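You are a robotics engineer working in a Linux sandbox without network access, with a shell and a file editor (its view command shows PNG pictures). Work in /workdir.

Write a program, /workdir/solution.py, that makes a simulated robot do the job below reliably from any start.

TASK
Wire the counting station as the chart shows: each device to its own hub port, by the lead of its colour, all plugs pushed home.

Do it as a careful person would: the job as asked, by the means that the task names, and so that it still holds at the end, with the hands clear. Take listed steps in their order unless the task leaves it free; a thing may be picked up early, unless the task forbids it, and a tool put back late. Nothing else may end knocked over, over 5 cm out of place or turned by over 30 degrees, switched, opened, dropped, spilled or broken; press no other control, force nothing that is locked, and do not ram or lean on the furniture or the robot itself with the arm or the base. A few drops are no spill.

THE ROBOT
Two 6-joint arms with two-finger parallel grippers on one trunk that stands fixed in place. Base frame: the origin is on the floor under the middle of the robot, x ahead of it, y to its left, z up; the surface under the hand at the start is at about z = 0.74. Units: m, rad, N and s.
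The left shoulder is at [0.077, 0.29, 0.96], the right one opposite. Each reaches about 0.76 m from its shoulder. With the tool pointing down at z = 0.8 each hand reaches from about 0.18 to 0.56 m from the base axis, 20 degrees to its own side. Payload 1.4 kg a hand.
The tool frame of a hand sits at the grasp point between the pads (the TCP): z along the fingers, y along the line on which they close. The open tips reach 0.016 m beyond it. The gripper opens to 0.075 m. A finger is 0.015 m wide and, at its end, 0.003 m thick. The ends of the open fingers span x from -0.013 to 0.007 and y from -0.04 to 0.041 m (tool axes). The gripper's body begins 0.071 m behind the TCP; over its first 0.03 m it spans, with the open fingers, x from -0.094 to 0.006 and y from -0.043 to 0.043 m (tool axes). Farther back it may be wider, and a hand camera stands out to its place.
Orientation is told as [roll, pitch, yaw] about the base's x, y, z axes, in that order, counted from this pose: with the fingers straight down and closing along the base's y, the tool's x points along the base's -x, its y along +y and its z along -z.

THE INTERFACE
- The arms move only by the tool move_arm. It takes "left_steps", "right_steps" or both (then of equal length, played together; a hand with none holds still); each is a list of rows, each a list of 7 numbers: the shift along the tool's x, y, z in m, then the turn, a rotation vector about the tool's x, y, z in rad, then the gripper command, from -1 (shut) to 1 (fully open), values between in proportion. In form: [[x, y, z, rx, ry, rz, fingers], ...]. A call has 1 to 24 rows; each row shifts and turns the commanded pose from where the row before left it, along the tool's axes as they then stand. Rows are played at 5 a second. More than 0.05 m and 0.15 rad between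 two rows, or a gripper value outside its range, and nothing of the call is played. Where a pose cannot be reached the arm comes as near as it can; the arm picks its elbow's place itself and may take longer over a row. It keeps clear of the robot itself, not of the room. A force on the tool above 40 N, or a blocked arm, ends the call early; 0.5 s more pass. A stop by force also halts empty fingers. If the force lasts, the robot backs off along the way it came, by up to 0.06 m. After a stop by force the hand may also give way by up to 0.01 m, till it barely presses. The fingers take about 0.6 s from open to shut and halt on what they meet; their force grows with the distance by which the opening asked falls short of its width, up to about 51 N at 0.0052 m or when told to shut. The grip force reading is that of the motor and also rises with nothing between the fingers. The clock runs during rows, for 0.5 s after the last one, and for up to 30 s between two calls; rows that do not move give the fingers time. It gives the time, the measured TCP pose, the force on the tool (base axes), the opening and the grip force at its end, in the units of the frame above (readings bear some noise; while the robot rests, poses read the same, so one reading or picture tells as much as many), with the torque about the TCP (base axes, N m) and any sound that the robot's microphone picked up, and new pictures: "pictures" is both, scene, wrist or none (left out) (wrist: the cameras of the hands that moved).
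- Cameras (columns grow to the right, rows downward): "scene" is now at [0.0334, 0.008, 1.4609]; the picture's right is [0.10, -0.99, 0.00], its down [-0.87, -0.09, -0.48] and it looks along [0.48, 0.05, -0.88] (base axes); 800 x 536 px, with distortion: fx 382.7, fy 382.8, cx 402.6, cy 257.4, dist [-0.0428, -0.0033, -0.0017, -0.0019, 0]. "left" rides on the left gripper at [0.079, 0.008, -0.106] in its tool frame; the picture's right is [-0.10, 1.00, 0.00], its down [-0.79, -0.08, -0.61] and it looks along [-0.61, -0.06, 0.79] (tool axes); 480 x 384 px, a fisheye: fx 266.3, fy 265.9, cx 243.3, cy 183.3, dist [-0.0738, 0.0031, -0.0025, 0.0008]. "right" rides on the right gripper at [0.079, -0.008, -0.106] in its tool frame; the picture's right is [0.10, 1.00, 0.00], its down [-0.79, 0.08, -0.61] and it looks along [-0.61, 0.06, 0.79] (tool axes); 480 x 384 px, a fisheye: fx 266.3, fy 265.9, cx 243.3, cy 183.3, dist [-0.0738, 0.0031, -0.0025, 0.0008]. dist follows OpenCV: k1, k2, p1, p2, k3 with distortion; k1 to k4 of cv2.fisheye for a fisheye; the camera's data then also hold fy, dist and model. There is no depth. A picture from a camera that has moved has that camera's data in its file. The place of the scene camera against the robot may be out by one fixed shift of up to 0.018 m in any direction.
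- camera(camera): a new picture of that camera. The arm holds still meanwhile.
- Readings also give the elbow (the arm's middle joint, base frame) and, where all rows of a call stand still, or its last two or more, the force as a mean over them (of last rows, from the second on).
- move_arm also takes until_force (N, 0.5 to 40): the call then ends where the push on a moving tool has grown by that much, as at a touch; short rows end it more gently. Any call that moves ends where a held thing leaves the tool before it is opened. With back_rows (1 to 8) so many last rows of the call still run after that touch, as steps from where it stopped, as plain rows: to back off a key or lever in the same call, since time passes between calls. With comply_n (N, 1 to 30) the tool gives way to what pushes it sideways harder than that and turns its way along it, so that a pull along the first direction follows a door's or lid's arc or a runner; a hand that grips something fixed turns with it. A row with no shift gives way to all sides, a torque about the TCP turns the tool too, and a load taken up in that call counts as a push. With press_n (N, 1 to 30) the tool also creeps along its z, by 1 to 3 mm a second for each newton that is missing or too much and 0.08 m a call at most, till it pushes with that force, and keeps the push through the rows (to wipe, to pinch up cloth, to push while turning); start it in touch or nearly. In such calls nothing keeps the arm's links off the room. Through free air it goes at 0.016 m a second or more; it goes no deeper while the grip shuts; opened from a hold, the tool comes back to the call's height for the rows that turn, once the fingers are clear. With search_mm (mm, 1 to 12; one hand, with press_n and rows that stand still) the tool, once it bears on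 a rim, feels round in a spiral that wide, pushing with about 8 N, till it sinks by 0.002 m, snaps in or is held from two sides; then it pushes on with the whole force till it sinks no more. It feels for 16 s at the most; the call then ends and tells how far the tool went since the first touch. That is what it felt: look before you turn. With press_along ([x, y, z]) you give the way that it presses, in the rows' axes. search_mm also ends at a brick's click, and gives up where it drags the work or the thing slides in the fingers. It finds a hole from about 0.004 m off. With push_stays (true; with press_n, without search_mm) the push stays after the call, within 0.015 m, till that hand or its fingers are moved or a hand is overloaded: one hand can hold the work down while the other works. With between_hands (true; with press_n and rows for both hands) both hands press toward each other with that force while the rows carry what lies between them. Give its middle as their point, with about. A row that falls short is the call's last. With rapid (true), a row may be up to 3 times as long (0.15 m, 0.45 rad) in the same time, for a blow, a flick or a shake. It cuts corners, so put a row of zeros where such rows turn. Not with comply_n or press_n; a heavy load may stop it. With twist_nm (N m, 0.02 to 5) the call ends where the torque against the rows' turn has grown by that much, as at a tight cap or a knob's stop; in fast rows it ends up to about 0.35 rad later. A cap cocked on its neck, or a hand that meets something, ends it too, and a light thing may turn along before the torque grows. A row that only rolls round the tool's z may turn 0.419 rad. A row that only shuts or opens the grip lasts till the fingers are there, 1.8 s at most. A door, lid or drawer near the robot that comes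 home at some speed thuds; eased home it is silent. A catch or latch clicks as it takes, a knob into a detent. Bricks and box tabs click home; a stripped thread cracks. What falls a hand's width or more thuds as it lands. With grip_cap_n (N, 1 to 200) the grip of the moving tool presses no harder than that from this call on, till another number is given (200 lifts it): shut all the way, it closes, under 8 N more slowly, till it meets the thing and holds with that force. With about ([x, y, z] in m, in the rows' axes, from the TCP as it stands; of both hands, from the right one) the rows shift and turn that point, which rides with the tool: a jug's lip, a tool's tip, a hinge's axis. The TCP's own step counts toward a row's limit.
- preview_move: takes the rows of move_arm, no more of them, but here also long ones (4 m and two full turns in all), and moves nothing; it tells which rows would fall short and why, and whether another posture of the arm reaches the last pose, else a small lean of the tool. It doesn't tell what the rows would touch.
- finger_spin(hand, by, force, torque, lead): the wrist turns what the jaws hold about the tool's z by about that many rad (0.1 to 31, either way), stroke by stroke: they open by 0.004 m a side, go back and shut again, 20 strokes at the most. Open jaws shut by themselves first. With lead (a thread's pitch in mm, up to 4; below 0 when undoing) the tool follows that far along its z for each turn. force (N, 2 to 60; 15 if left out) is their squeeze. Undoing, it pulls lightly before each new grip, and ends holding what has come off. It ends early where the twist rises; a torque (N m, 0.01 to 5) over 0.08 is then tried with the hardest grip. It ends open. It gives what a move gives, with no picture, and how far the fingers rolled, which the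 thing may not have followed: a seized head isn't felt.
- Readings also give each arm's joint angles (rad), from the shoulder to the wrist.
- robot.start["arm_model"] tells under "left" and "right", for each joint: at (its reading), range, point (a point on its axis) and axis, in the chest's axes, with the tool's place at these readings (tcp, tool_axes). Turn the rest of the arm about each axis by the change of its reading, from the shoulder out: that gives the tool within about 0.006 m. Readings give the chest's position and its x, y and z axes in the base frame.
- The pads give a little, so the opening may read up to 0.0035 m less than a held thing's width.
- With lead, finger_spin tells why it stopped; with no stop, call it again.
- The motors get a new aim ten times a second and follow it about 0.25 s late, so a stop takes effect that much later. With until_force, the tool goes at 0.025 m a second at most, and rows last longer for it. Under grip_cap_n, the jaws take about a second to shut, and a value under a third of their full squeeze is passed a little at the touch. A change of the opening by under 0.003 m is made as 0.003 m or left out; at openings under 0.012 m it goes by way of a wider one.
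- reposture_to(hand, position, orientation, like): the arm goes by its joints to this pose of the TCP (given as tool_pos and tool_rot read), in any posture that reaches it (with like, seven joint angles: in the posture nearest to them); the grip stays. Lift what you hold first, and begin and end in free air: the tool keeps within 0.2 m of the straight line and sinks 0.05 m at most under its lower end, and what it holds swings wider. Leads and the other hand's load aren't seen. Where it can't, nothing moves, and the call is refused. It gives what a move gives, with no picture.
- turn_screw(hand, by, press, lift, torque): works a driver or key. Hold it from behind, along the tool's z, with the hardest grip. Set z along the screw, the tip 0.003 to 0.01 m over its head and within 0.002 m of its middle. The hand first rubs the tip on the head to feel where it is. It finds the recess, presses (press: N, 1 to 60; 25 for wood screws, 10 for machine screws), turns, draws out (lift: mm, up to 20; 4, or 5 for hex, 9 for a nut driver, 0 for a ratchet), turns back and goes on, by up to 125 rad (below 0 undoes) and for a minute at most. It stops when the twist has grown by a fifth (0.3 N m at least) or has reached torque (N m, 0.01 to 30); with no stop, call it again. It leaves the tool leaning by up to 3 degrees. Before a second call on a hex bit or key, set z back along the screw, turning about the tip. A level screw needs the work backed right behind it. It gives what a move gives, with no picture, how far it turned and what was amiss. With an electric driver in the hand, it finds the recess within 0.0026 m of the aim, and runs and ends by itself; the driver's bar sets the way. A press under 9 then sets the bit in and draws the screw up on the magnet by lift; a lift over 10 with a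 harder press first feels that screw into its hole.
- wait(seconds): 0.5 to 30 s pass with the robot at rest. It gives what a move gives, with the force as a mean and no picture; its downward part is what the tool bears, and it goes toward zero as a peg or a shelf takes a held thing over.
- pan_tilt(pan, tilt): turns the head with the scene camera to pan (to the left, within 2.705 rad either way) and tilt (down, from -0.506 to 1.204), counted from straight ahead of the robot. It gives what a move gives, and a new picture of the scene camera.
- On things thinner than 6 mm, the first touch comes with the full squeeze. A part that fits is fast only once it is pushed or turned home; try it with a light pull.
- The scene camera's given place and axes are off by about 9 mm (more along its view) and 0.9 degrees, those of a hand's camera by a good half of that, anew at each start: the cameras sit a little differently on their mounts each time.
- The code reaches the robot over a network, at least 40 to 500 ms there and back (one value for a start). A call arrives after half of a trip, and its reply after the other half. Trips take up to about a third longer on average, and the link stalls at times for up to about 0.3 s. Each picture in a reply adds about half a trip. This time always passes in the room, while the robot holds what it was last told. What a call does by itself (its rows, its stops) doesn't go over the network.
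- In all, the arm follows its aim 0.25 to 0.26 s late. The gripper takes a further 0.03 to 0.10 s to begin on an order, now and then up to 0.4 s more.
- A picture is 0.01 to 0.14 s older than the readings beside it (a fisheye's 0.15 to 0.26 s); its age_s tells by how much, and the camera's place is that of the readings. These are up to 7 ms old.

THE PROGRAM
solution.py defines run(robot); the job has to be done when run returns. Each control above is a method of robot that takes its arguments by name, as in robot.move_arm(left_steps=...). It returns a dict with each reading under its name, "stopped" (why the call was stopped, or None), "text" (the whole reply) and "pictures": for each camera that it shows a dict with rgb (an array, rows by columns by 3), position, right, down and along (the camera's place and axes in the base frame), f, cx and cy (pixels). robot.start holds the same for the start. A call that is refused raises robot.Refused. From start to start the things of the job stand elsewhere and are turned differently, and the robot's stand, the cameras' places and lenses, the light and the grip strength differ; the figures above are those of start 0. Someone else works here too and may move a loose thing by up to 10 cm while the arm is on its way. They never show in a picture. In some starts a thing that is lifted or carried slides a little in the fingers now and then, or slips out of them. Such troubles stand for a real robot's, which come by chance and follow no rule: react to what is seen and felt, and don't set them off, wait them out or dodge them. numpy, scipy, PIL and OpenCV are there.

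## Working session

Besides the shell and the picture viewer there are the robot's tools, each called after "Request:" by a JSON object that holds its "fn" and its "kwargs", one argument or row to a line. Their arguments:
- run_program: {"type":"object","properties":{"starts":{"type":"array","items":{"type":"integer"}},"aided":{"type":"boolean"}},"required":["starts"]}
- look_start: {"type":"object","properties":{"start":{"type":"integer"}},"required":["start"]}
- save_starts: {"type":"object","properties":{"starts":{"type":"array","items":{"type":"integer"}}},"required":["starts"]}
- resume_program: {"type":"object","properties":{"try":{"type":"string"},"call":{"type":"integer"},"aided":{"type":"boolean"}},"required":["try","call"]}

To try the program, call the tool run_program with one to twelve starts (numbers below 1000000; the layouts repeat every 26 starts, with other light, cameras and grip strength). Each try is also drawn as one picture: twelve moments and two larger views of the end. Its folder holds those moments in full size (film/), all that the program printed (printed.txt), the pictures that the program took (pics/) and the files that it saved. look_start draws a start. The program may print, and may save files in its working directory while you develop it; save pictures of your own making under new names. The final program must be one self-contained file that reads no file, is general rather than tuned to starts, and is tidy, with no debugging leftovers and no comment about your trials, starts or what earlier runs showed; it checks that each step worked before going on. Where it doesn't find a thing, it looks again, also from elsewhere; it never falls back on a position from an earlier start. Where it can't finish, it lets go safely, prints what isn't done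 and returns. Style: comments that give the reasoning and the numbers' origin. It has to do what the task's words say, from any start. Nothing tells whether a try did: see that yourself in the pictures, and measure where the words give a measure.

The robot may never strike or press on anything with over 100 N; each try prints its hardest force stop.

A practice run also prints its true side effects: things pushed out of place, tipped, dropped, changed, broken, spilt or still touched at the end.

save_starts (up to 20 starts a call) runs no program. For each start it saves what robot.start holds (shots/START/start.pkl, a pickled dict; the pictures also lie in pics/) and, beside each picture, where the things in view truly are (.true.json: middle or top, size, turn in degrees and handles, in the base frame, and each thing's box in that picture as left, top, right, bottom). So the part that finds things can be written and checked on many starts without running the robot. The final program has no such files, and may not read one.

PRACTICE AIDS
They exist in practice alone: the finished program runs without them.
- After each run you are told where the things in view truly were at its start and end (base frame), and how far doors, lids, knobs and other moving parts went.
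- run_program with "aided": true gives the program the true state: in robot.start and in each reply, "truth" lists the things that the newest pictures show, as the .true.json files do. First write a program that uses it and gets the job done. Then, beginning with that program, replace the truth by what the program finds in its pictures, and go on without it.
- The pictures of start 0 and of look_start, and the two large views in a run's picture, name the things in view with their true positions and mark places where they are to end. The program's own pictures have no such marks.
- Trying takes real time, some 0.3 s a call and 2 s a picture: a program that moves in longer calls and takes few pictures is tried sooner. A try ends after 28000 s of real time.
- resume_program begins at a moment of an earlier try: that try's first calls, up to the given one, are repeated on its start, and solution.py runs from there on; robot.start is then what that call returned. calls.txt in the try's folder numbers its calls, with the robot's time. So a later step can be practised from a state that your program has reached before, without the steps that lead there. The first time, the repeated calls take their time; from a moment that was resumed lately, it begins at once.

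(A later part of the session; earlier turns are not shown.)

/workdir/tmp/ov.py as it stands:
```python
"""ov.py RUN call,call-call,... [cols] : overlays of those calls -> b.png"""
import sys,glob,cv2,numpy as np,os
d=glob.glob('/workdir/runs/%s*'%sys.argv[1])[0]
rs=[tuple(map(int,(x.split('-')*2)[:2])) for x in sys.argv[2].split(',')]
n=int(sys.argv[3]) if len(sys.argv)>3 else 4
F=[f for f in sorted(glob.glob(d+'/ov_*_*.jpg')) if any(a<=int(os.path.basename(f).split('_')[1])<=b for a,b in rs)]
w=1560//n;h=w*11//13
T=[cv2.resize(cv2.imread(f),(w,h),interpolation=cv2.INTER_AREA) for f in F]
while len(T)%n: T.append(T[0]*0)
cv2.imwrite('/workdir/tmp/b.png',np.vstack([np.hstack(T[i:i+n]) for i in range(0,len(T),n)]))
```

View /workdir/tmp/a.png

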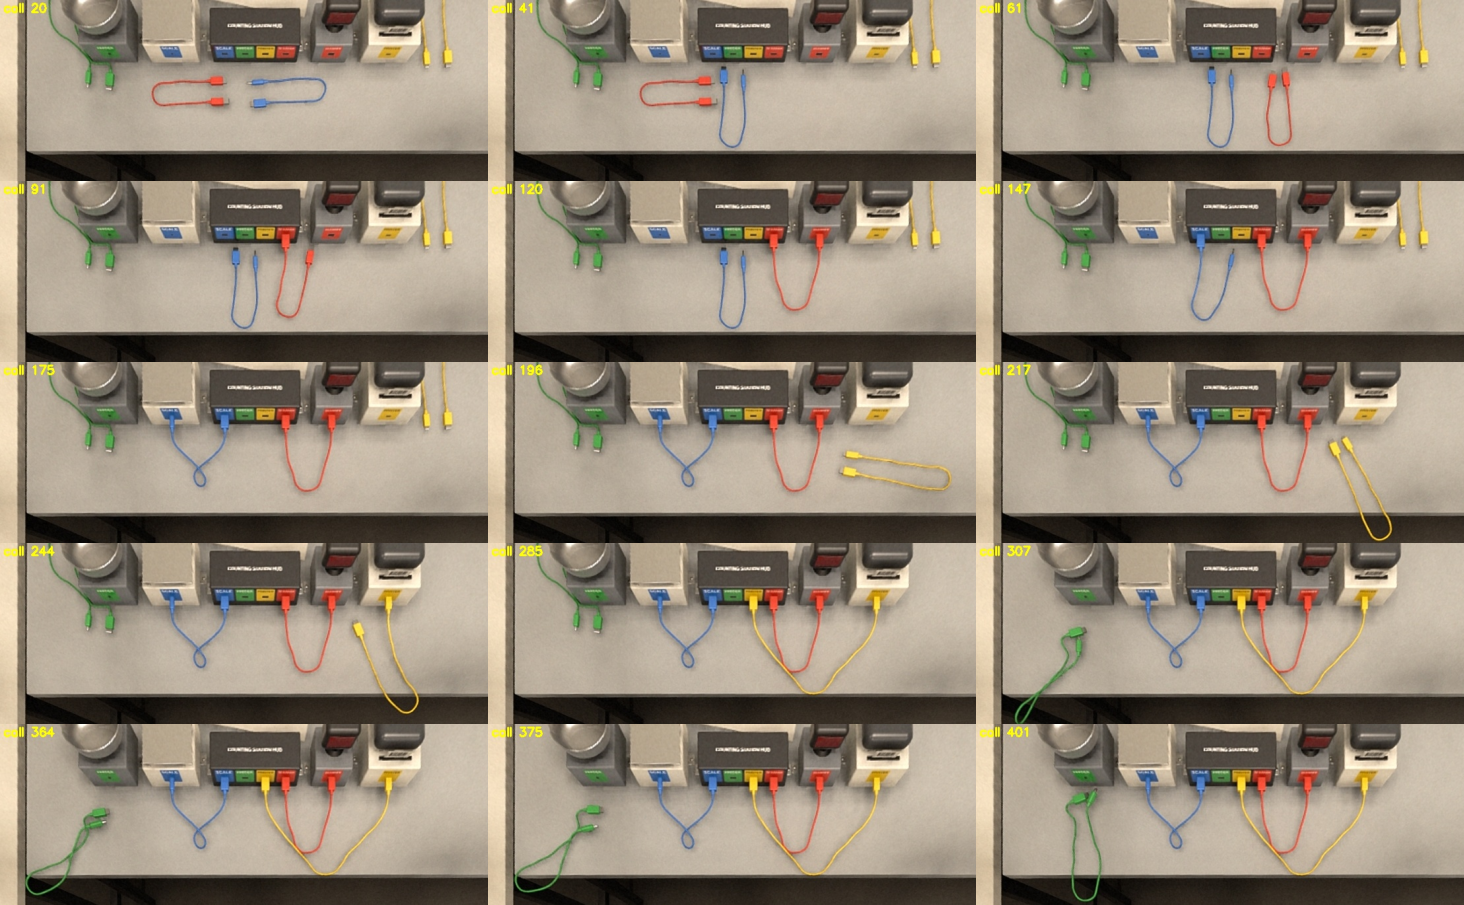

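```bash
cd /workdir; python3 tmp/ov.py 050_start127 286-296,309-310,321-325,344,376-390,476-496,569-577 5
```

```text
(no output)
```

View /workdir/tmp/b.png

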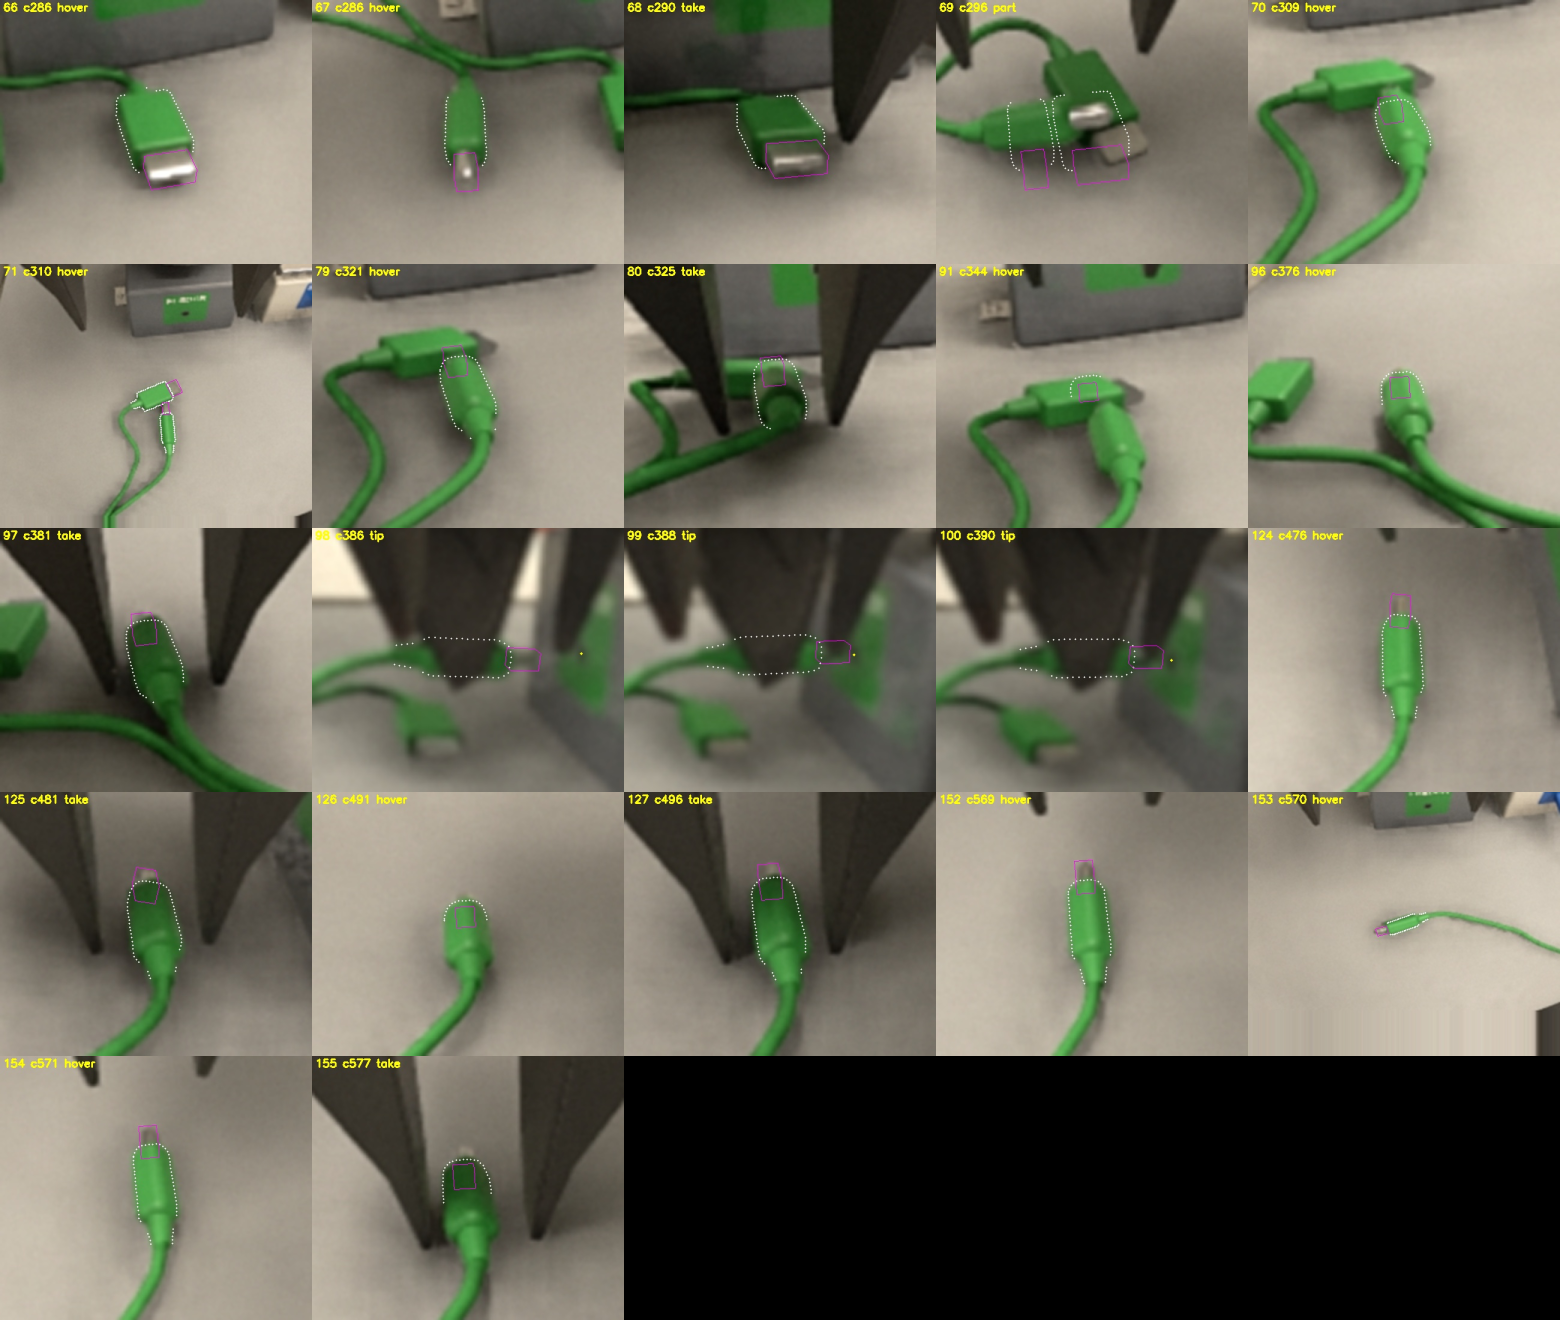

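```bash
cd /workdir; grep -h Setback runs/0[34]*_start*/log.txt runs/05*/log.txt | sed 's/[0-9.]* mm/N mm/' | sort | uniq -c | sort -rn | head -20; grep -l "not the plug's width" runs/0[345]*/log.txt; grep -n "round" dev/p*.py | grep -v "np.round\|round(\|#.*round\|surround\|ground\|\"\"\""; sed -n 50,135p dev/p1_base.py
```

```text
     49 Setback: no grasp reaches the plug
     12 Setback: the fingers hold N mm, which is not the plug's width
     11 Setback: the looks at the plug do not agree
      7 Setback: the lead is not where it was seen
      6 Setback: the fingers do not come down beside the plug
      4 Setback: the tip does not find the port
      4 Setback: no grasp reaches the lead
      3 Setback: the plug is not between the fingers
      2 Setback: the right arm stopped (stopped in row 14 (right hand): the force on the tool passed its limit at 40 N (the readings are from after the stop); the commanded pose is now the measured one)
      2 Setback: the right arm stopped (stopped in row 12 (right hand): the force on the tool passed its limit at 40 N (the readings are from after the stop); the commanded pose is now the measured one)
      1 Setback: the right hand cannot reach [-0.054 -0.29   0.044]
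      1 Setback: the plug slipped out
      1 Setback: the plug jams
      1 Setback: the plug has tipped in the fingers, which now reach the device before it is home
      1 Setback: something holds the hand up
      1 Setback: from close by, the grasp does not suit the lead
      1 Setback: a plug is not in sight
runs/050_start127/log.txt
dev/p1_base.py:3:The chart gives every device a colour, which its lead and the labels round its two ports repeat. The labels
dev/p3_plug.py:16:        self.round = width == height
dev/p3_plug.py:34:        return self.width if self.round else self.width * abs(np.cos(angle)) + self.height * abs(np.sin(angle))
dev/p3_plug.py:73:        return 0.0 if self.shape.round else np.arctan2(self.frame[2, 1], self.frame[2, 2])
dev/p3_plug.py:149:        spread = [*np.broadcast_to(doubt, 2), 0.001, 0.01 if self.shape.round else 0.12, 0.08, 0.08]
dev/p3_plug.py:160:        rolled = best(map(trial, (0,) if self.shape.round else (0, 0.3, -0.3, 0.7, -0.7, 1.15, -1.15, np.pi / 2)))
dev/p3_plug.py:285:    ways = [(kind, roll) for kind in kinds for roll in (0, np.pi / 2)[:2 - SHAPES[kind].round]]
dev/p5_job.py:125:                    if -plug.frame[0, 3] < HOME_GAP * (2 if plug.shape.round else 1):
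# ---------------------------------------------------------------------------
# Poses: 4 x 4 matrices. A twist is a shift followed by a rotation vector.
# ---------------------------------------------------------------------------
def turn(vector):
    return cv2.Rodrigues(np.asarray(vector, float))[0]


def rotvec(matrix):
    return Rotation.from_matrix(matrix).as_rotvec()


def pose(rotation=np.eye(3), place=(0, 0, 0)):
    out = np.eye(4)
    out[:3, :3], out[:3, 3] = rotation, place
    return out


def shift(x, y, z):
    return pose(place=(x, y, z))


def inverse(frame):
    return pose(frame[:3, :3].T, -frame[:3, :3].T @ frame[:3, 3])


def apply(frame, points):
    return np.asarray(points, float) @ frame[:3, :3].T + frame[:3, 3]


def twist_pose(twist):
    return pose(turn(twist[3:]), twist[:3])


def pose_twist(frame):
    return np.r_[frame[:3, 3], rotvec(frame[:3, :3])]


def euler(roll, pitch, yaw):
    return turn([0, 0, yaw]) @ turn([0, pitch, 0]) @ turn([roll, 0, 0])


def hand_axes(roll, pitch, yaw):
    return euler(roll, pitch, yaw) @ np.diag([-1.0, 1.0, -1.0])


def hand_angles(frame):
    return Rotation.from_matrix(frame[:3, :3] @ np.diag([-1.0, 1.0, -1.0])).as_euler("xyz")


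def raised(frame, height):
    """The pose moved straight up to that height, unless it is higher already."""
    return shift(0, 0, max(0, height - frame[2, 3])) @ frame


def heading(frame):
    return np.arctan2(frame[1, 0], frame[0, 0])


def tilt(frame):
    """How far a frame's x points down."""
    return -np.arcsin(np.clip(frame[2, 0], -1, 1))


def wrap(angle):
    return (angle + np.pi) % (2 * np.pi) - np.pi


def unit(vectors):
    return vectors / (np.linalg.norm(vectors, axis=-1, keepdims=True) + 1e-12)


# ---------------------------------------------------------------------------
# Pictures
# ---------------------------------------------------------------------------
def sample(image, pixels):
    """Bilinear values of a one-channel image; 0 outside of it."""
    return map_coordinates(image, [pixels[..., 1], pixels[..., 0]], order=1)


class View:
    """One picture with its lens, its colour masks and its camera's pose."""

    def __init__(self, picture):
        self.lens = picture
        axes = np.array([picture["right"], picture["down"], picture["along"]]).T
        self.told = pose(Rotation.from_matrix(axes).as_matrix(), picture["position"])
```

```bash
cd /workdir; sed -n 135,325p dev/p1_base.py; ls tmp/*.py | tr '\n' ' '
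```

```text
        self.told = pose(Rotation.from_matrix(axes).as_matrix(), picture["position"])
        self.pose = self.told
        rgb = picture["rgb"].astype(np.float32)
        # Most of what is in view is grey, which gives the camera's colour cast.
        top, low = rgb.max(2), rgb.min(2)
        grey = rgb[(top > 60) & (top < 240) & (top - low < 0.3 * top)]
        if len(grey):
            rgb /= np.median(grey / grey.mean(1, keepdims=True), axis=0)
        self.rgb = rgb
        smooth = cv2.GaussianBlur(rgb, (0, 0), 0.6)
        hue, saturation, self.value = cv2.split(cv2.cvtColor(smooth / 255, cv2.COLOR_RGB2HSV))
        saturation *= saturation * self.value > 0.075       # the grain of dark things is no colour
        self.tints = {colour: saturation / least * ((hue - a) % 360 < b - a)
                      for colour, (a, b, least) in COLOURS.items()}
        self.masks = {colour: (tint > 1).astype(np.float32) for colour, tint in self.tints.items()}

    def pixels(self, points):
        """Where points given in the camera's own frame appear."""
        lens, (x, y, z) = self.lens, np.moveaxis(np.asarray(points, float), -1, 0)
        d = lens["dist"]
        if lens["model"] == "fisheye":
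            radius = np.hypot(x, y) + 1e-12
            angle = np.arctan2(radius, z)
            scale = angle * np.polyval([d[3], d[2], d[1], d[0], 1], np.minimum(angle, 1.6) ** 2) / radius
            u, v = x * scale, y * scale
        else:
            x, y = x / z, y / z
            r2 = np.minimum(x * x + y * y, 2.5)
            scale = np.polyval([d[4], d[1], d[0], 1], r2)
            u = x * scale + 2 * d[2] * x * y + d[3] * (r2 + 2 * x * x)
            v = y * scale + d[2] * (r2 + 2 * y * y) + 2 * d[3] * x * y
        return np.stack([lens["f"] * u + lens["cx"], lens["fy"] * v + lens["cy"]], -1)

    def project(self, points):
        return self.pixels(apply(inverse(self.pose), points))

    def rays(self, pixels):
        lens = self.lens
        matrix = np.array([[lens["f"], 0, lens["cx"]], [0, lens["fy"], lens["cy"]], [0, 0, 1]])
        undo = cv2.fisheye.undistortPoints if lens["model"] == "fisheye" else cv2.undistortPoints
        flat = undo(np.asarray(pixels, float).reshape(-1, 1, 2), matrix, np.array(lens["dist"], float))
        return np.c_[flat[:, 0], np.ones(len(flat))] @ self.pose[:3, :3].T

    def on_level(self, pixels, height):
        """The points at that height which these pixels show."""
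        rays = self.rays(pixels)
        return self.pose[:3, 3] + rays * (height - self.pose[2, 3]) / rays[:, 2:]

    def sees(self, pixels, margin=3):
        rows, columns = self.value.shape
        return np.all((pixels > margin) & (pixels < [columns - 1 - margin, rows - 1 - margin]), axis=-1)

    def edges(self, colour, pixels, normals, reach):
        """How far along each normal the colour ends, to a part of a pixel; NaN for no edge."""
        # Sheen pales a plug and its glow tints the table, so a fall of the tint is sought, not a level.
        steps = np.arange(-reach - 2, reach + 2.01, 0.5)
        tint = np.minimum(sample(self.tints[colour], pixels[:, None] + steps[:, None] * normals[:, None]), 1.6)
        fall = tint[:, :-4] - tint[:, 4:]
        worth = np.where((tint[:, 4:] < 1) & (fall > 0.4), fall, 0) / (1 + (steps[2:-2] / (reach + 1)) ** 2)
        coarse = steps[2:-2][worth.argmax(1)]
        # The edge lies where the colour is half way from the inner to the outer one.
        fine = coarse[:, None] + np.arange(-2.25, 2.3, 0.25)
        line = pixels[:, None] + fine[..., None] * normals[:, None]
        colours = np.stack([sample(self.rgb[..., c], line) for c in range(3)], -1)
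        contrast = colours[:, 0] - colours[:, -1]
        power = (contrast ** 2).sum(1)
        share = ((colours - colours[:, -1:]) * contrast[:, None]).sum(2) / (power[:, None] + 1e-6)
        found = fine[:, 0] + 0.25 * (np.clip(share, 0, 1).sum(1) - 0.5)
        good = (worth.max(1) > 0) & (power > 20 ** 2) & self.sees(line[:, 0]) & self.sees(line[:, -1])
        return np.where(good, found, np.nan)


def slopes(function, steps):
    """Numerical Jacobian of a function of a vector at zero, and its value there."""
    value = function(np.zeros(len(steps)))
    return np.stack([(function(row) - value) / h for row, h in zip(np.diag(steps), steps)], -1), value


TWIST_STEPS = np.array([1e-5] * 3 + [1e-4] * 3)


# ---------------------------------------------------------------------------
# The labels, as marks that tell where a camera truly is
# ---------------------------------------------------------------------------
class Station:
    def __init__(self, frame, colours):
        self.frame = frame          # in the robot's base frame, as the head camera has it
        self.colours = colours      # of the labels, in the order of PORTS
        along = np.linspace(-0.4, 0.4, 13)
        rim = [(t, s / 2, 0, s) for s in (1, -1) for t in along] + [(s / 2, t, s, 0) for s in (1, -1) for t in along]
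        rim = np.array(rim)
        self.rims = [np.c_[(rim[:, 1] + 0.5) * LABEL_DEPTH, [y, LABEL_Z] + rim[:, :2] * LABEL_SIZE]
                     for _, y, _ in PORTS]
        self.outward = np.c_[0 * rim[:, 0], rim[:, 2:]]

    def align(self, view):
        """Swing the camera until the labels fall on their colours; good to a few pixels."""
        masks = {colour: cv2.GaussianBlur(mask, (0, 0), 2) for colour, mask in view.masks.items()}
        rims = np.array(self.rims)[:, ::3]
        points = apply(inverse(view.pose), np.stack([rims - 0.006 * self.outward[::3],
                                                     rims + 0.006 * self.outward[::3]], 1))
        best = np.zeros(3)
        for spacing, count in ((0.03, (6, 6, 2)), (0.01, (3, 3, 5))):
            grid = np.stack(np.meshgrid(*[np.arange(-n, n + 1) for n in count]), -1).reshape(-1, 3)
            swings = best + grid * spacing
            pixels = view.pixels(np.einsum("lspi,nij->lsnpj", points, Rotation.from_rotvec(swings).as_matrix()))
            score = sum(sample(masks[colour], at[0]).sum(1) - 0.5 * sample(masks[colour], at[1]).sum(1)
                        for colour, at in zip(self.colours, pixels))
            best = swings[score.argmax()]
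        view.pose = view.pose @ pose(turn(best))

    def locate(self, view, doubt, hidden=None):
        """Fit view.pose to the labels' edges, given the covariance of its present value.

        Returns what the picture alone says about the pose (information matrix and
        gradient), and the number of edge points that agree.
        """
        expected, prior = view.pose, np.linalg.inv(doubt)
        spread = view.lens["f"] * np.sqrt(np.trace(doubt[:3, :3]) / 0.18 ** 2 + np.trace(doubt[3:, 3:]))
        if spread > 14:
            self.align(view)
        for reach in ((9, 6, 3, 2) if spread > 4 else (5, 3, 2)):
            points, targets, normals = [np.zeros((0, 3))], [np.zeros((0, 2))], [np.zeros((0, 2))]
            for colour, rim in zip(self.colours, self.rims):
                pixels = view.project(rim)
                if np.ptp(pixels, axis=0).min() < 7 or not view.sees(pixels).any():
                    continue
                tangent = unit(view.project(rim + 1e-3 * np.cross(self.outward, [1, 0, 0])) - pixels)
                normal = tangent[:, ::-1] * [1, -1]
                normal *= np.sign(((pixels - pixels.mean(0)) * normal).sum(1))[:, None]
                found = view.edges(colour, pixels, normal, reach)
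                good = np.isfinite(found)
                if hidden is not None:
                    good &= sample(hidden, pixels) < 0.5
                points.append(rim[good])
                targets.append((pixels + found[:, None] * normal)[good])
                normals.append(normal[good])
            points, targets, normals = map(np.concatenate, (points, targets, normals))
            if len(points) < 20:
                view.pose = expected
                return np.zeros((6, 6)), np.zeros(6), 0
            for _ in range(3):
                jacobian, miss = slopes(lambda twist: (
                    (view.pixels(apply(inverse(view.pose @ twist_pose(twist)), points)) - targets) * normals).sum(1),
                    TWIST_STEPS)
                # Neighbouring edge points err together, so each counts as good to 0.6 px only.
                weight = 1 / (1 + (miss / (0.25 * reach)) ** 2) / 0.6 ** 2
                information, gradient = jacobian.T @ (weight[:, None] * jacobian), jacobian.T @ (weight * miss)
                step = -np.linalg.solve(information + prior,
                                        gradient + prior @ pose_twist(inverse(expected) @ view.pose))
                view.pose = view.pose @ twist_pose(step)
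        return information, gradient + information @ step, int((np.abs(miss) < 0.8).sum())


def find_station(view):
    """The station in a head picture: the row of label-sized patches with the ports' spacing."""
    patches = []
    for colour, mask in view.masks.items():
        solid = cv2.morphologyEx(cv2.morphologyEx(mask, cv2.MORPH_CLOSE, np.ones((3, 3))),
                                 cv2.MORPH_OPEN, np.ones((4, 4)))
        for outline in cv2.findContours(solid.astype(np.uint8), cv2.RETR_EXTERNAL, cv2.CHAIN_APPROX_NONE)[0]:
            points = view.on_level(outline[:, 0], TABLE_Z + LABEL_Z)[:, :2]
            if 0.025 < np.ptp(points[:, 1]) < 0.06 and np.ptp(points[:, 0]) < 0.06:
                patches.append((colour, (points.min(0) + points.max(0)) / 2))
    places = np.array([place for _, place in patches]).reshape(-1, 2)
    offsets = np.array([y for _, y, _ in PORTS])
    best = (np.inf, None, None)
    for place in places:
        for offset in offsets:
            for yaw in np.arange(-0.4, 0.41, 0.02):
                left = np.array([-np.sin(yaw), np.cos(yaw)])
                gaps = np.linalg.norm((place + np.outer(offsets - offset, left))[:, None] - places, axis=2)
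                cost = np.minimum(gaps.min(1), 0.02).sum()
                if cost < best[0]:
                    best = (cost, pose(euler(0, 0, yaw), [*(place - offset * left), TABLE_Z]), gaps)
    _, frame, gaps = best
    if frame is None or (gaps.min(1) < 0.016).sum() < 6:
        return None
    # A label's colour is the one that fills most of it, even if a lead runs across.
    view.pose = inverse(frame) @ view.told
    spots = np.stack(np.meshgrid([0], *[np.linspace(-0.012, 0.012, 7)] * 2), -1).reshape(-1, 3)
    colours = [max(COLOURS, key=lambda c: sample(view.masks[c], view.project(spots + [0, y, LABEL_Z])).sum())
               for y in offsets]
    if not sorted(colours[2:6]) == sorted(colours[:2] + colours[6:]) == sorted(COLOURS):
        return None
    station = Station(frame, colours)
    station.locate(view, HEAD_DOUBT)
    return station


HEAD_DOUBT = np.diag([0.01] * 3 + [0.012] * 3) ** 2    # the head camera's told pose: about 1 cm and 0.7 degrees
tmp/ba.py tmp/blobs.py tmp/boxes.py tmp/brief.py tmp/clear.py tmp/crop.py tmp/crops.py tmp/det.py tmp/det2.py tmp/dims.py tmp/dims2.py tmp/e1.py tmp/e2.py tmp/e3.py tmp/e4.py tmp/e5.py tmp/e50.py tmp/e51.py tmp/e52.py tmp/ed.py tmp/edge.py tmp/edge2.py tmp/edge3.py tmp/exp1.py tmp/exp_insert.py tmp/final_046.py tmp/gfit.py tmp/haul.py tmp/kfit.py tmp/kp.py tmp/lag.py tmp/lag2.py tmp/lag3.py tmp/lag4.py tmp/lag5.py tmp/lay.py tmp/lay2.py tmp/layouts.py tmp/ortho.py tmp/ov.py tmp/p3_with_trace.py tmp/p5_with_haul.py tmp/p5_with_hook.py tmp/pics.py tmp/plan.py tmp/plan2.py tmp/plan3.py tmp/prev.py tmp/reach.py tmp/reach2.py tmp/rec.py tmp/sat.py tmp/seat.py tmp/sheet.py tmp/sl.py tmp/stub.py tmp/t1.py tmp/t10.py tmp/t11.py tmp/t12.py tmp/t13.py tmp/t14.py tmp/t15.py tmp/t16.py tmp/t17.py tmp/t18.py tmp/t2.py tmp/t20.py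 tmp/t21.py tmp/t22.py tmp/t23.py tmp/t3.py tmp/t4.py tmp/t5.py tmp/t6.py tmp/t7.py tmp/t8.py tmp/t9.py tmp/tint.py tmp/tops.py tmp/verdict.py tmp/views.py 
```

```bash
cd /workdir; cat tmp/views.py; cat tmp/t23.py | head -40
```

```text
import sys,glob,json,pickle,cv2,numpy as np
sys.path.insert(0,'/workdir/dev')
from sol import *
def looks(run):
    d='/workdir/runs/'+run
    R=pickle.load(open(d+'/rec.pkl','rb'))
    P=[(f,json.load(open(f))) for f in sorted(glob.glob(d+'/pics/*.json'),key=lambda f:int(f.split('/')[-1].split('_')[0])) if 'scene' not in f and 'true' not in f]
    k=len(P)-1
    for r in R[::-1]:
        j=k
        while j>=0 and not (r['side'] in P[j][0] and np.allclose(P[j][1]['position'],r['lens']['position'],atol=1e-6)): j-=1
        if j>=0: r['file']=P[j][0][:-5]+'.png';k=j-1
    return R
def view(r):
    v=View(dict(r['lens'],rgb=cv2.imread(r['file'])[:,:,::-1]));v.pose=r['pose'];v.marks=0;return v
import sys,pickle,glob
sys.path.insert(0,'/workdir/dev')
from sol import *
R=[]
for f in sorted(glob.glob('/workdir/runs/047_*/tf_*.pkl')):
    p,lens,po,marks,hid,doubt,g,tool=pickle.load(open(f,'rb'))
    v=View(lens);v.pose=po
    def off(d):
        m=lambda q:q.moved(q.frame@shift(0,d,0))
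        return (Pair([m(q) for q in p.plugs]) if p.kind=='pair' else m(p)).coloured(v)
    R.append((p.coloured(v),off(0.018),off(-0.018),f[14:],p.colour,p.kind,g))
R.sort()
for r in R[:14]: print('%.2f %.2f %.2f'%r[:3],*r[3:])
a=np.array([r[1:3] for r in R]).ravel();print(len(R),'displaced: share over 0.15:',(a>0.15).mean(),np.percentile(a,[50,90,99]))
```

```bash
cd /workdir; ls; ls dev; wc -l dev/*.py; cat dev/build.sh; cat dev/p3_plug.py
```

```text
dev
dev_bak_0845
dev_bak_1100
dev_bak_1330
dev_v1
dev_v2
dev_v3
dev_v3b
dev_v4b
pics
runs
shots
solution.py
start0
tmp
__pycache__
build.sh
harness.py
lib0.py
p1_base.py
p2_arm.py
p3_plug.py
p4_hold.py
p5_job.py
sol.py
   138 dev/harness.py
    74 dev/lib0.py
   325 dev/p1_base.py
   375 dev/p2_arm.py
   302 dev/p3_plug.py
   313 dev/p4_hold.py
   517 dev/p5_job.py
  1832 dev/sol.py
  3876 total
#!/bin/bash
cd /workdir/dev; cat p[0-9]_*.py > sol.py


# ---------------------------------------------------------------------------
# Plugs. A plug's frame lies in the middle of its body's front, which is flush
# with the device once it is home; x runs along the metal tip, z is up in the port.
# ---------------------------------------------------------------------------
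BODY, CONE = 0.028, 0.009    # lengths of every plug's body and of the cone behind it
LYING_SPREAD = [0.004, 0.004, 0.001, 0.01, 0.03, 0.1]   # how far off a silhouette's match leaves a plug's pose


class Shape:
    """A rounded body with a metal tip before it and a cone for the cable behind it (sizes in mm)."""

    def __init__(self, width, height, corner, tip, tip_width, tip_height):
        self.width, self.height, self.tip = np.array([width, height, tip]) / 1000
        self.round = width == height
        angles = np.radians([a + 90 * quarter for quarter in range(4) for a in (0, 30, 60, 90)])
        ring = np.c_[np.cos(angles), np.sin(angles)]
        centres = np.repeat([[1, 1], [-1, 1], [-1, -1], [1, -1]], 4, 0) * [width / 2 - corner, height / 2 - corner]
        self.body = np.array([[x, *point] for bend in np.radians([0, 45, 90])
                              for x in (corner * (np.sin(bend) - 1), corner * (1 - np.sin(bend)) - 1000 * BODY)
                              for point in centres + ring * corner * np.cos(bend)]) / 1000
        self.cone = np.array([[x, *(point * radius)] for point in ring
                              for x, radius in ((-BODY, 0.004), (-BODY - CONE, 0.0026))])
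        self.cable = np.array([[x, *(point * radius)] for point in ring
                               for x, radius in ((-BODY - CONE, 0.0023), (-BODY - CONE - 0.012, 0.005))])
        self.stub = np.array([[x, *(point * 0.0018)] for point in ring for x in (-BODY - CONE, -BODY - CONE - 0.014)])
        self.metal = np.array([[x, y * tip_width / 2, z * tip_height / 2]
                               for x in (0, tip) for y in (1, -1) for z in (1, -1)]) / 1000
        self.middle = np.array([-BODY / 2, 0, 0])

    def extent(self, angle):
        """Its size across, in a direction that is rolled by this angle from its width."""
        return self.width if self.round else self.width * abs(np.cos(angle)) + self.height * abs(np.sin(angle))


SHAPES = {"flat": Shape(16.8, 9.4, 1.9, 9, 12, 4.5), "square": Shape(14.8, 11.9, 1.9, 13, 12, 8),
          "slim": Shape(12.7, 7.8, 1.6, 7, 8.3, 2.6), "barrel": Shape(10.7, 10.7, 3.5, 9, 5.5, 5.5),
          "jack": Shape(9.7, 9.7, 3.1, 14, 3.5, 3.5)}


def hull(pixels):
    """Indices of the convex outline of these pixels."""
    return cv2.convexHull(pixels.astype(np.float32), returnPoints=False)[:, 0]


def depth_inside(pixels, outline):
    """How far inside the convex outline of a set of points each pixel is; below 0 outside."""
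    corners = outline[hull(outline)]
    sides = unit(np.roll(corners, -1, 0) - corners)
    gaps = pixels[:, None] - corners
    return (sides[:, 0] * gaps[..., 1] - sides[:, 1] * gaps[..., 0]).min(1)


def paint(canvas, pixels, value=1.0):
    cv2.fillConvexPoly(canvas, np.round(pixels[hull(pixels)] * 16).astype(np.int32), value, cv2.LINE_8, 4)


class Plug:
    def __init__(self, colour, kind, frame, shape=None):
        self.colour, self.kind, self.frame = colour, kind, frame
        self.shape = shape or SHAPES[kind]
        self.fill = self.score = 0.0    # share and area (mm2) of its silhouette that showed its colour
        self.match = self.support = 0.0     # share and number of its outline's points that the last picture bore out

    @property
    def middle(self):
        return apply(self.frame, self.shape.middle)

    @property
    def roll(self):
        """How far it is rolled about its length."""
        return 0.0 if self.shape.round else np.arctan2(self.frame[2, 1], self.frame[2, 2])

    @property
    def footprint(self):
        """The outline of its body and cone on the table, in mm."""
        points = 1000 * apply(self.frame, np.r_[self.shape.body, self.shape.cone])[:, :2]
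        return points[hull(points)].astype(np.float32)

    def silhouette(self, view, margin):
        canvas = np.zeros(view.value.shape, np.float32)
        for part in (self.shape.body, self.shape.cone, self.shape.stub):
            paint(canvas, view.project(apply(self.frame, part)))
        return cv2.dilate(canvas, np.ones((2 * margin + 1,) * 2))

    def coloured(self, view):
        """The share of its silhouette that shows its colour."""
        silhouette = self.silhouette(view, 0)
        return (silhouette * view.masks[self.colour]).sum() / (silhouette.sum() + 1)

    def outline(self, view):
        """Points of the plug's frame on its coloured outline, with their pixels and outward normals."""
        shape = self.shape
        body, cone, cable, metal = (view.project(apply(self.frame, part))
                                    for part in (shape.body, shape.cone, shape.cable, shape.metal))
        from_front = apply(inverse(self.frame), view.pose[:3, 3])[0] > 0
        found = []
        for part, pixels, covers in ((shape.body, body, [cone, cable] + [metal] * bool(from_front)),
                                     (shape.cone, cone, [body, cable])):
            order = hull(pixels)
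            order = np.r_[order, order[0]]
            sides = np.diff(pixels[order], axis=0)
            run = np.r_[0, np.cumsum(np.linalg.norm(sides, axis=1))]
            stations = np.arange(0.5, run[-1], 1.5)
            points = np.stack([np.interp(stations, run, column) for column in part[order].T], 1)
            at = view.project(apply(self.frame, points))
            normals = unit(sides[np.searchsorted(run, stations) - 1])[:, ::-1] * [1, -1]
            free = np.all([depth_inside(at, cover) < -1.2 for cover in covers], axis=0)
            found.append((points[free], at[free], normals[free]))
        return [np.concatenate(columns) for columns in zip(*found)]

    def moved(self, frame):
        return Plug(self.colour, self.kind, frame)

    def fit(self, view, spread, reaches=(5, 3, 2, 2), pivot=None, hidden=None):
        """Refine the pose on the colour's edges; spread is its doubt, as a twist of the pivot's frame."""
        expected = pose(euler(0, 0, heading(self.frame)), self.middle) if pivot is None else pivot
        centre, prior = inverse(self.frame) @ expected, np.diag(np.asarray(spread, float) ** -2)
        for reach in reaches:
            points, pixels, normals = self.outline(view)
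            shown = np.ones(len(pixels), bool) if hidden is None else sample(hidden, pixels) < 0.5
            found = view.edges(self.colour, pixels, normals, reach)
            good = np.isfinite(found) & shown
            if good.sum() < 8:
                self.match = self.support = 0.0
                return self
            points, normals = apply(inverse(centre), points[good]), normals[good]
            targets = pixels[good] + found[good, None] * normals
            for _ in range(2):
                now = self.frame @ centre
                jacobian, miss = slopes(lambda twist: (
                    (view.project(apply(now @ twist_pose(twist), points)) - targets) * normals).sum(1), TWIST_STEPS)
                weight = 1 / (1 + (miss / (0.3 * reach)) ** 2) / 0.7 ** 2
                step = -np.linalg.solve(jacobian.T @ (weight[:, None] * jacobian) + prior,
                                        jacobian.T @ (weight * miss) + prior @ pose_twist(inverse(expected) @ now))
                self.frame = now @ twist_pose(step) @ inverse(centre)
        self.support = np.exp(-((miss + jacobian @ step) / 0.9) ** 2).sum()
        self.match = self.support / shown.sum()
        if self.frame[2, 2] < 0:    # every plug here also fits upside down, so its upper side counts as its top
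            self.frame = self.frame @ pose(turn([np.pi, 0, 0]))
        return self

    def fit_lying(self, view, doubt, hidden=None):
        """The best fit near this plug's place, whose doubt is one length, or one along the plug and one across it.

        Its springy cable may hold its back up or keep it rolled.
        """
        spread = [*np.broadcast_to(doubt, 2), 0.001, 0.01 if self.shape.round else 0.12, 0.08, 0.08]

        def trial(roll, angle=0.0, lift=0.0):
            level = lying(self.colour, self.kind, self.middle, heading(self.frame), roll).frame
            nose = pose(euler(0, 0, heading(level)), level[:3, 3] * [1, 1, 0])
            return (self.moved(nose @ pose(turn([0, angle, 0]), [0, 0, lift]) @ inverse(nose) @ level)
                    .fit(view, spread, pivot=nose @ shift(0, 0, lift), hidden=hidden))

        def best(fits):
            return max(fits, key=lambda plug: plug.match - 25 * plug.middle[2])     # in doubt, it lies low

        rolled = best(map(trial, (0,) if self.shape.round else (0, 0.3, -0.3, 0.7, -0.7, 1.15, -1.15, np.pi / 2)))
        return best([rolled] + [trial(roll, *pitched) for roll in {0, rolled.roll}
                                for pitched in ((0.14, 0), (0.28, 0), (0.42, 0.002), (-0.14, 0.004))])

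    def found_again(self, view, hidden=None):
        """As fit_lying, for a plug whose place is known to half a centimetre only."""
        plug = self.fit_lying(view, 0.004, hidden)
        if plug.match > 0.75:
            return plug
        return max((self.moved(shift(x, y, 0) @ self.frame).fit_lying(view, 0.003, hidden)
                    for x, y in product((-0.005, 0, 0.005), repeat=2)), key=lambda plug: plug.match)


class Pair(Plug):
    """A lead's two plugs side by side. A hand can take them as one, so that no end is left to swing about."""

    def __init__(self, plugs):
        axes = euler(0, 0, heading(plugs[0].frame + plugs[1].frame))
        (x0, y0, _), (x1, y1, _) = (plug.middle @ axes for plug in plugs)
        sides = [y + side * plug.shape.extent(plug.roll) / 2 for y, plug in zip((y0, y1), plugs) for side in (1, -1)]
        frame = pose(axes, axes @ [(x0 + x1 + BODY) / 2, (min(sides) + max(sides)) / 2, 0.005])
        super().__init__(plugs[0].colour, "pair", frame, Shape(1000 * np.ptp(sides), 10, 2, 0, 0, 0))
        self.plugs, self.gap = plugs, np.ptp(sorted(sides)[1:3])
        self.match = min(plug.match for plug in plugs)
        # The fingers must pass on both sides, and then have both bodies between their pads.
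        self.tidy = (self.shape.width < OPEN_WIDTH - 0.006 and abs(x0 - x1) < 0.014
                     and abs(wrap(heading(plugs[0].frame) - heading(plugs[1].frame))) < 0.8)

    def coloured(self, view):
        return min(plug.coloured(view) for plug in self.plugs)

    def covers(self, view, hidden):
        """For each plug, what hides its outline: its mate, where the two are close."""
        return [np.maximum(hidden, mate.silhouette(view, 1) * (self.gap < 0.006)) for mate in self.plugs[::-1]]

    def fit_lying(self, view, doubt, hidden=0):
        return Pair([plug.fit_lying(view, doubt, cover) for plug, cover in zip(self.plugs, self.covers(view, hidden))])

    def found_again(self, view, hidden=0):
        return Pair([plug.found_again(view, cover) for plug, cover in zip(self.plugs, self.covers(view, hidden))])

    def squeezed(self, frame):
        """The pair as it lies once the fingers have pushed it together at this frame."""
        left, right = sorted(self.plugs, key=lambda plug: -plug.middle @ self.frame[:3, 1])
        return side_by_side(self.colour, (left.kind, right.kind), apply(frame, self.shape.middle), heading(frame))


def lying(colour, kind, middle, yaw, roll=0.0):
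    shape = SHAPES[kind]
    frame = pose(euler(roll, 0, yaw), [middle[0], middle[1], shape.extent(np.pi / 2 - roll) / 2])
    return Plug(colour, kind, frame @ shift(*-shape.middle))


def side_by_side(colour, kinds, middle, yaw):
    """Two plugs, from the left, as they lie when a hand has let go of them: their cables spring them 2 mm apart."""
    offsets = SHAPES[kinds[1]].width / 2 + 0.001, -SHAPES[kinds[0]].width / 2 - 0.001
    left = euler(0, 0, yaw)[:, 1]
    return Pair([lying(colour, kind, middle + left * offset, yaw) for kind, offset in zip(kinds, offsets)])


def device_mask(view):
    """The pixels that show devices above a lying plug's height: their labels have the plugs' colours."""
    rows, columns = view.value.shape
    rays = view.rays(np.stack(np.meshgrid(np.arange(0.5, columns, 2), np.arange(0.5, rows, 2)), -1))
    hit = np.zeros(len(rays), bool)
    for x0, x1, y0, y1, z0, z1, _ in DEVICES:
        a, b = ((corner - view.pose[:3, 3]) / rays for corner in ([x0, y0, max(z0, 0.012)], [x1, y1, z1]))
        hit |= np.maximum(np.minimum(a, b).max(1), 0) < np.maximum(a, b).min(1)
    return cv2.resize(hit.reshape(rows // 2, -1).astype(np.float32), (columns, rows))


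def search(view, colour, kinds, hidden, area):
    """Every reading of what may be a plug of this colour in an area (x from, x to, y from, y to)."""
    # Its colour speaks for a plug, grey against it; what is hidden or shows another lead says nothing.
    signed = (view.masks[colour] + sum(view.masks.values()) - 1).clip(max=1) * (1 - hidden)
    # Seen from above in 2 mm cells, a plug is a spot that is thicker than the 4 mm cable.
    grid = np.stack(np.meshgrid(np.arange(area[0], area[1], 0.002), np.arange(area[2], area[3], 0.002), [0.005]), -1)
    grid = grid[:, :, 0]
    thickness = cv2.GaussianBlur(sample(np.maximum(signed, 0), view.project(grid)), (0, 0), 2.2)
    found = []
    for _ in range(6):
        peak = np.unravel_index(thickness.argmax(), thickness.shape)
        if thickness[peak] < 0.5:
            break
        thickness[np.linalg.norm(grid - grid[peak], axis=2) < 0.016] = 0
        found += match_at(view, signed, colour, kinds, grid[peak])
    return [plug for plug in found if plug.fill > 0.5 and plug.match > 0.4 and plug.middle[0] > area[0]]


def share_out(readings, kinds):
    """One plug of each kind, each in a place of its own, such that they explain the most."""
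    def worth(plugs):
        plugs = [plug for plug in plugs if plug]
        shared = cv2.intersectConvexConvex(*(plug.footprint for plug in plugs))[0] if len(plugs) == 2 else 0
        return sum(plug.score for plug in plugs) - 3 * shared

    choices = product(*[[None] + [plug for plug in readings if plug.kind == kind] for kind in kinds])
    return dict(zip(kinds, max(choices, key=worth)))


def match_at(view, signed, colour, kinds, spot):
    """For each kind and way of lying, the plug near the spot whose silhouette covers the most colour."""
    centre = view.project(spot)
    scale = np.linalg.norm(view.project(spot + 0.001 * view.pose[:3, 0]) - centre)      # px for a mm
    zoom, half, slack = 1.5 / scale, 68, 15     # work at 1.5 px for a mm
    patch = cv2.warpAffine(signed, np.c_[zoom * np.eye(2), half + slack - zoom * centre], (2 * (half + slack) + 1,) * 2)

    def laid(way, middle, yaw):
        if way[1] in SHAPES:
            return side_by_side(colour, way, middle, yaw).plugs
        return [lying(colour, way[0], middle, yaw, way[1])]

    def trial(way, middle, yaw):
        plugs = laid(way, middle, yaw)
        level = plugs[0].middle[2]
        origin = view.project([*middle[:2], level])
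        canvas = np.zeros((2 * half + 1,) * 2, np.float32)
        for plug in plugs:
            # The cone and the first of the cable tell the back from the front.
            for part, weight in ((plug.shape.stub, 0.6), (plug.shape.cone, 1), (plug.shape.body, 1)):
                paint(canvas, (view.project(apply(plug.frame, part)) - origin) * zoom + half, weight)
        _, covered, _, at = cv2.minMaxLoc(cv2.matchTemplate(patch, canvas, cv2.TM_CCORR))
        return covered, covered / canvas.sum(), view.on_level(centre + (np.array(at) - slack) / zoom, level)[0], yaw

    # One plug lies flat or on edge; or the two lie side by side and look like one spot.
    ways = [(kind, roll) for kind in kinds for roll in (0, np.pi / 2)[:2 - SHAPES[kind].round]]
    found = []
    for way in ways + list(permutations(kinds, 2)):
        rough = max((trial(way, spot, yaw) for yaw in np.radians(np.arange(0, 360, 15))), key=lambda result: result[0])
        for back in (0, np.pi):
            covered, fill, middle, yaw = max((trial(way, rough[2], rough[3] + back + change)
                                              for change in (-0.12, 0, 0.12)), key=lambda result: result[0])
            plugs = laid(way, middle, yaw)
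            if len(plugs) == 2 and fill < 0.65:
                continue
            for plug, cover in zip(plugs, Pair(plugs).covers(view, 0) if len(plugs) == 2 else [None]):
                share = plug.shape.width / sum(other.shape.width for other in plugs)
                plug.fit(view, LYING_SPREAD, (3, 2, 2), hidden=cover)
                # Standing on edge is the rarer way to lie, so it has to be clearly better.
                worth = (0.6 + 0.4 * plug.match) * (1 - 0.06 * (abs(plug.roll) > 1))
                plug.fill, plug.score = fill, share * covered / 1.5 ** 2 * worth
                found.append(plug)
    return found
```

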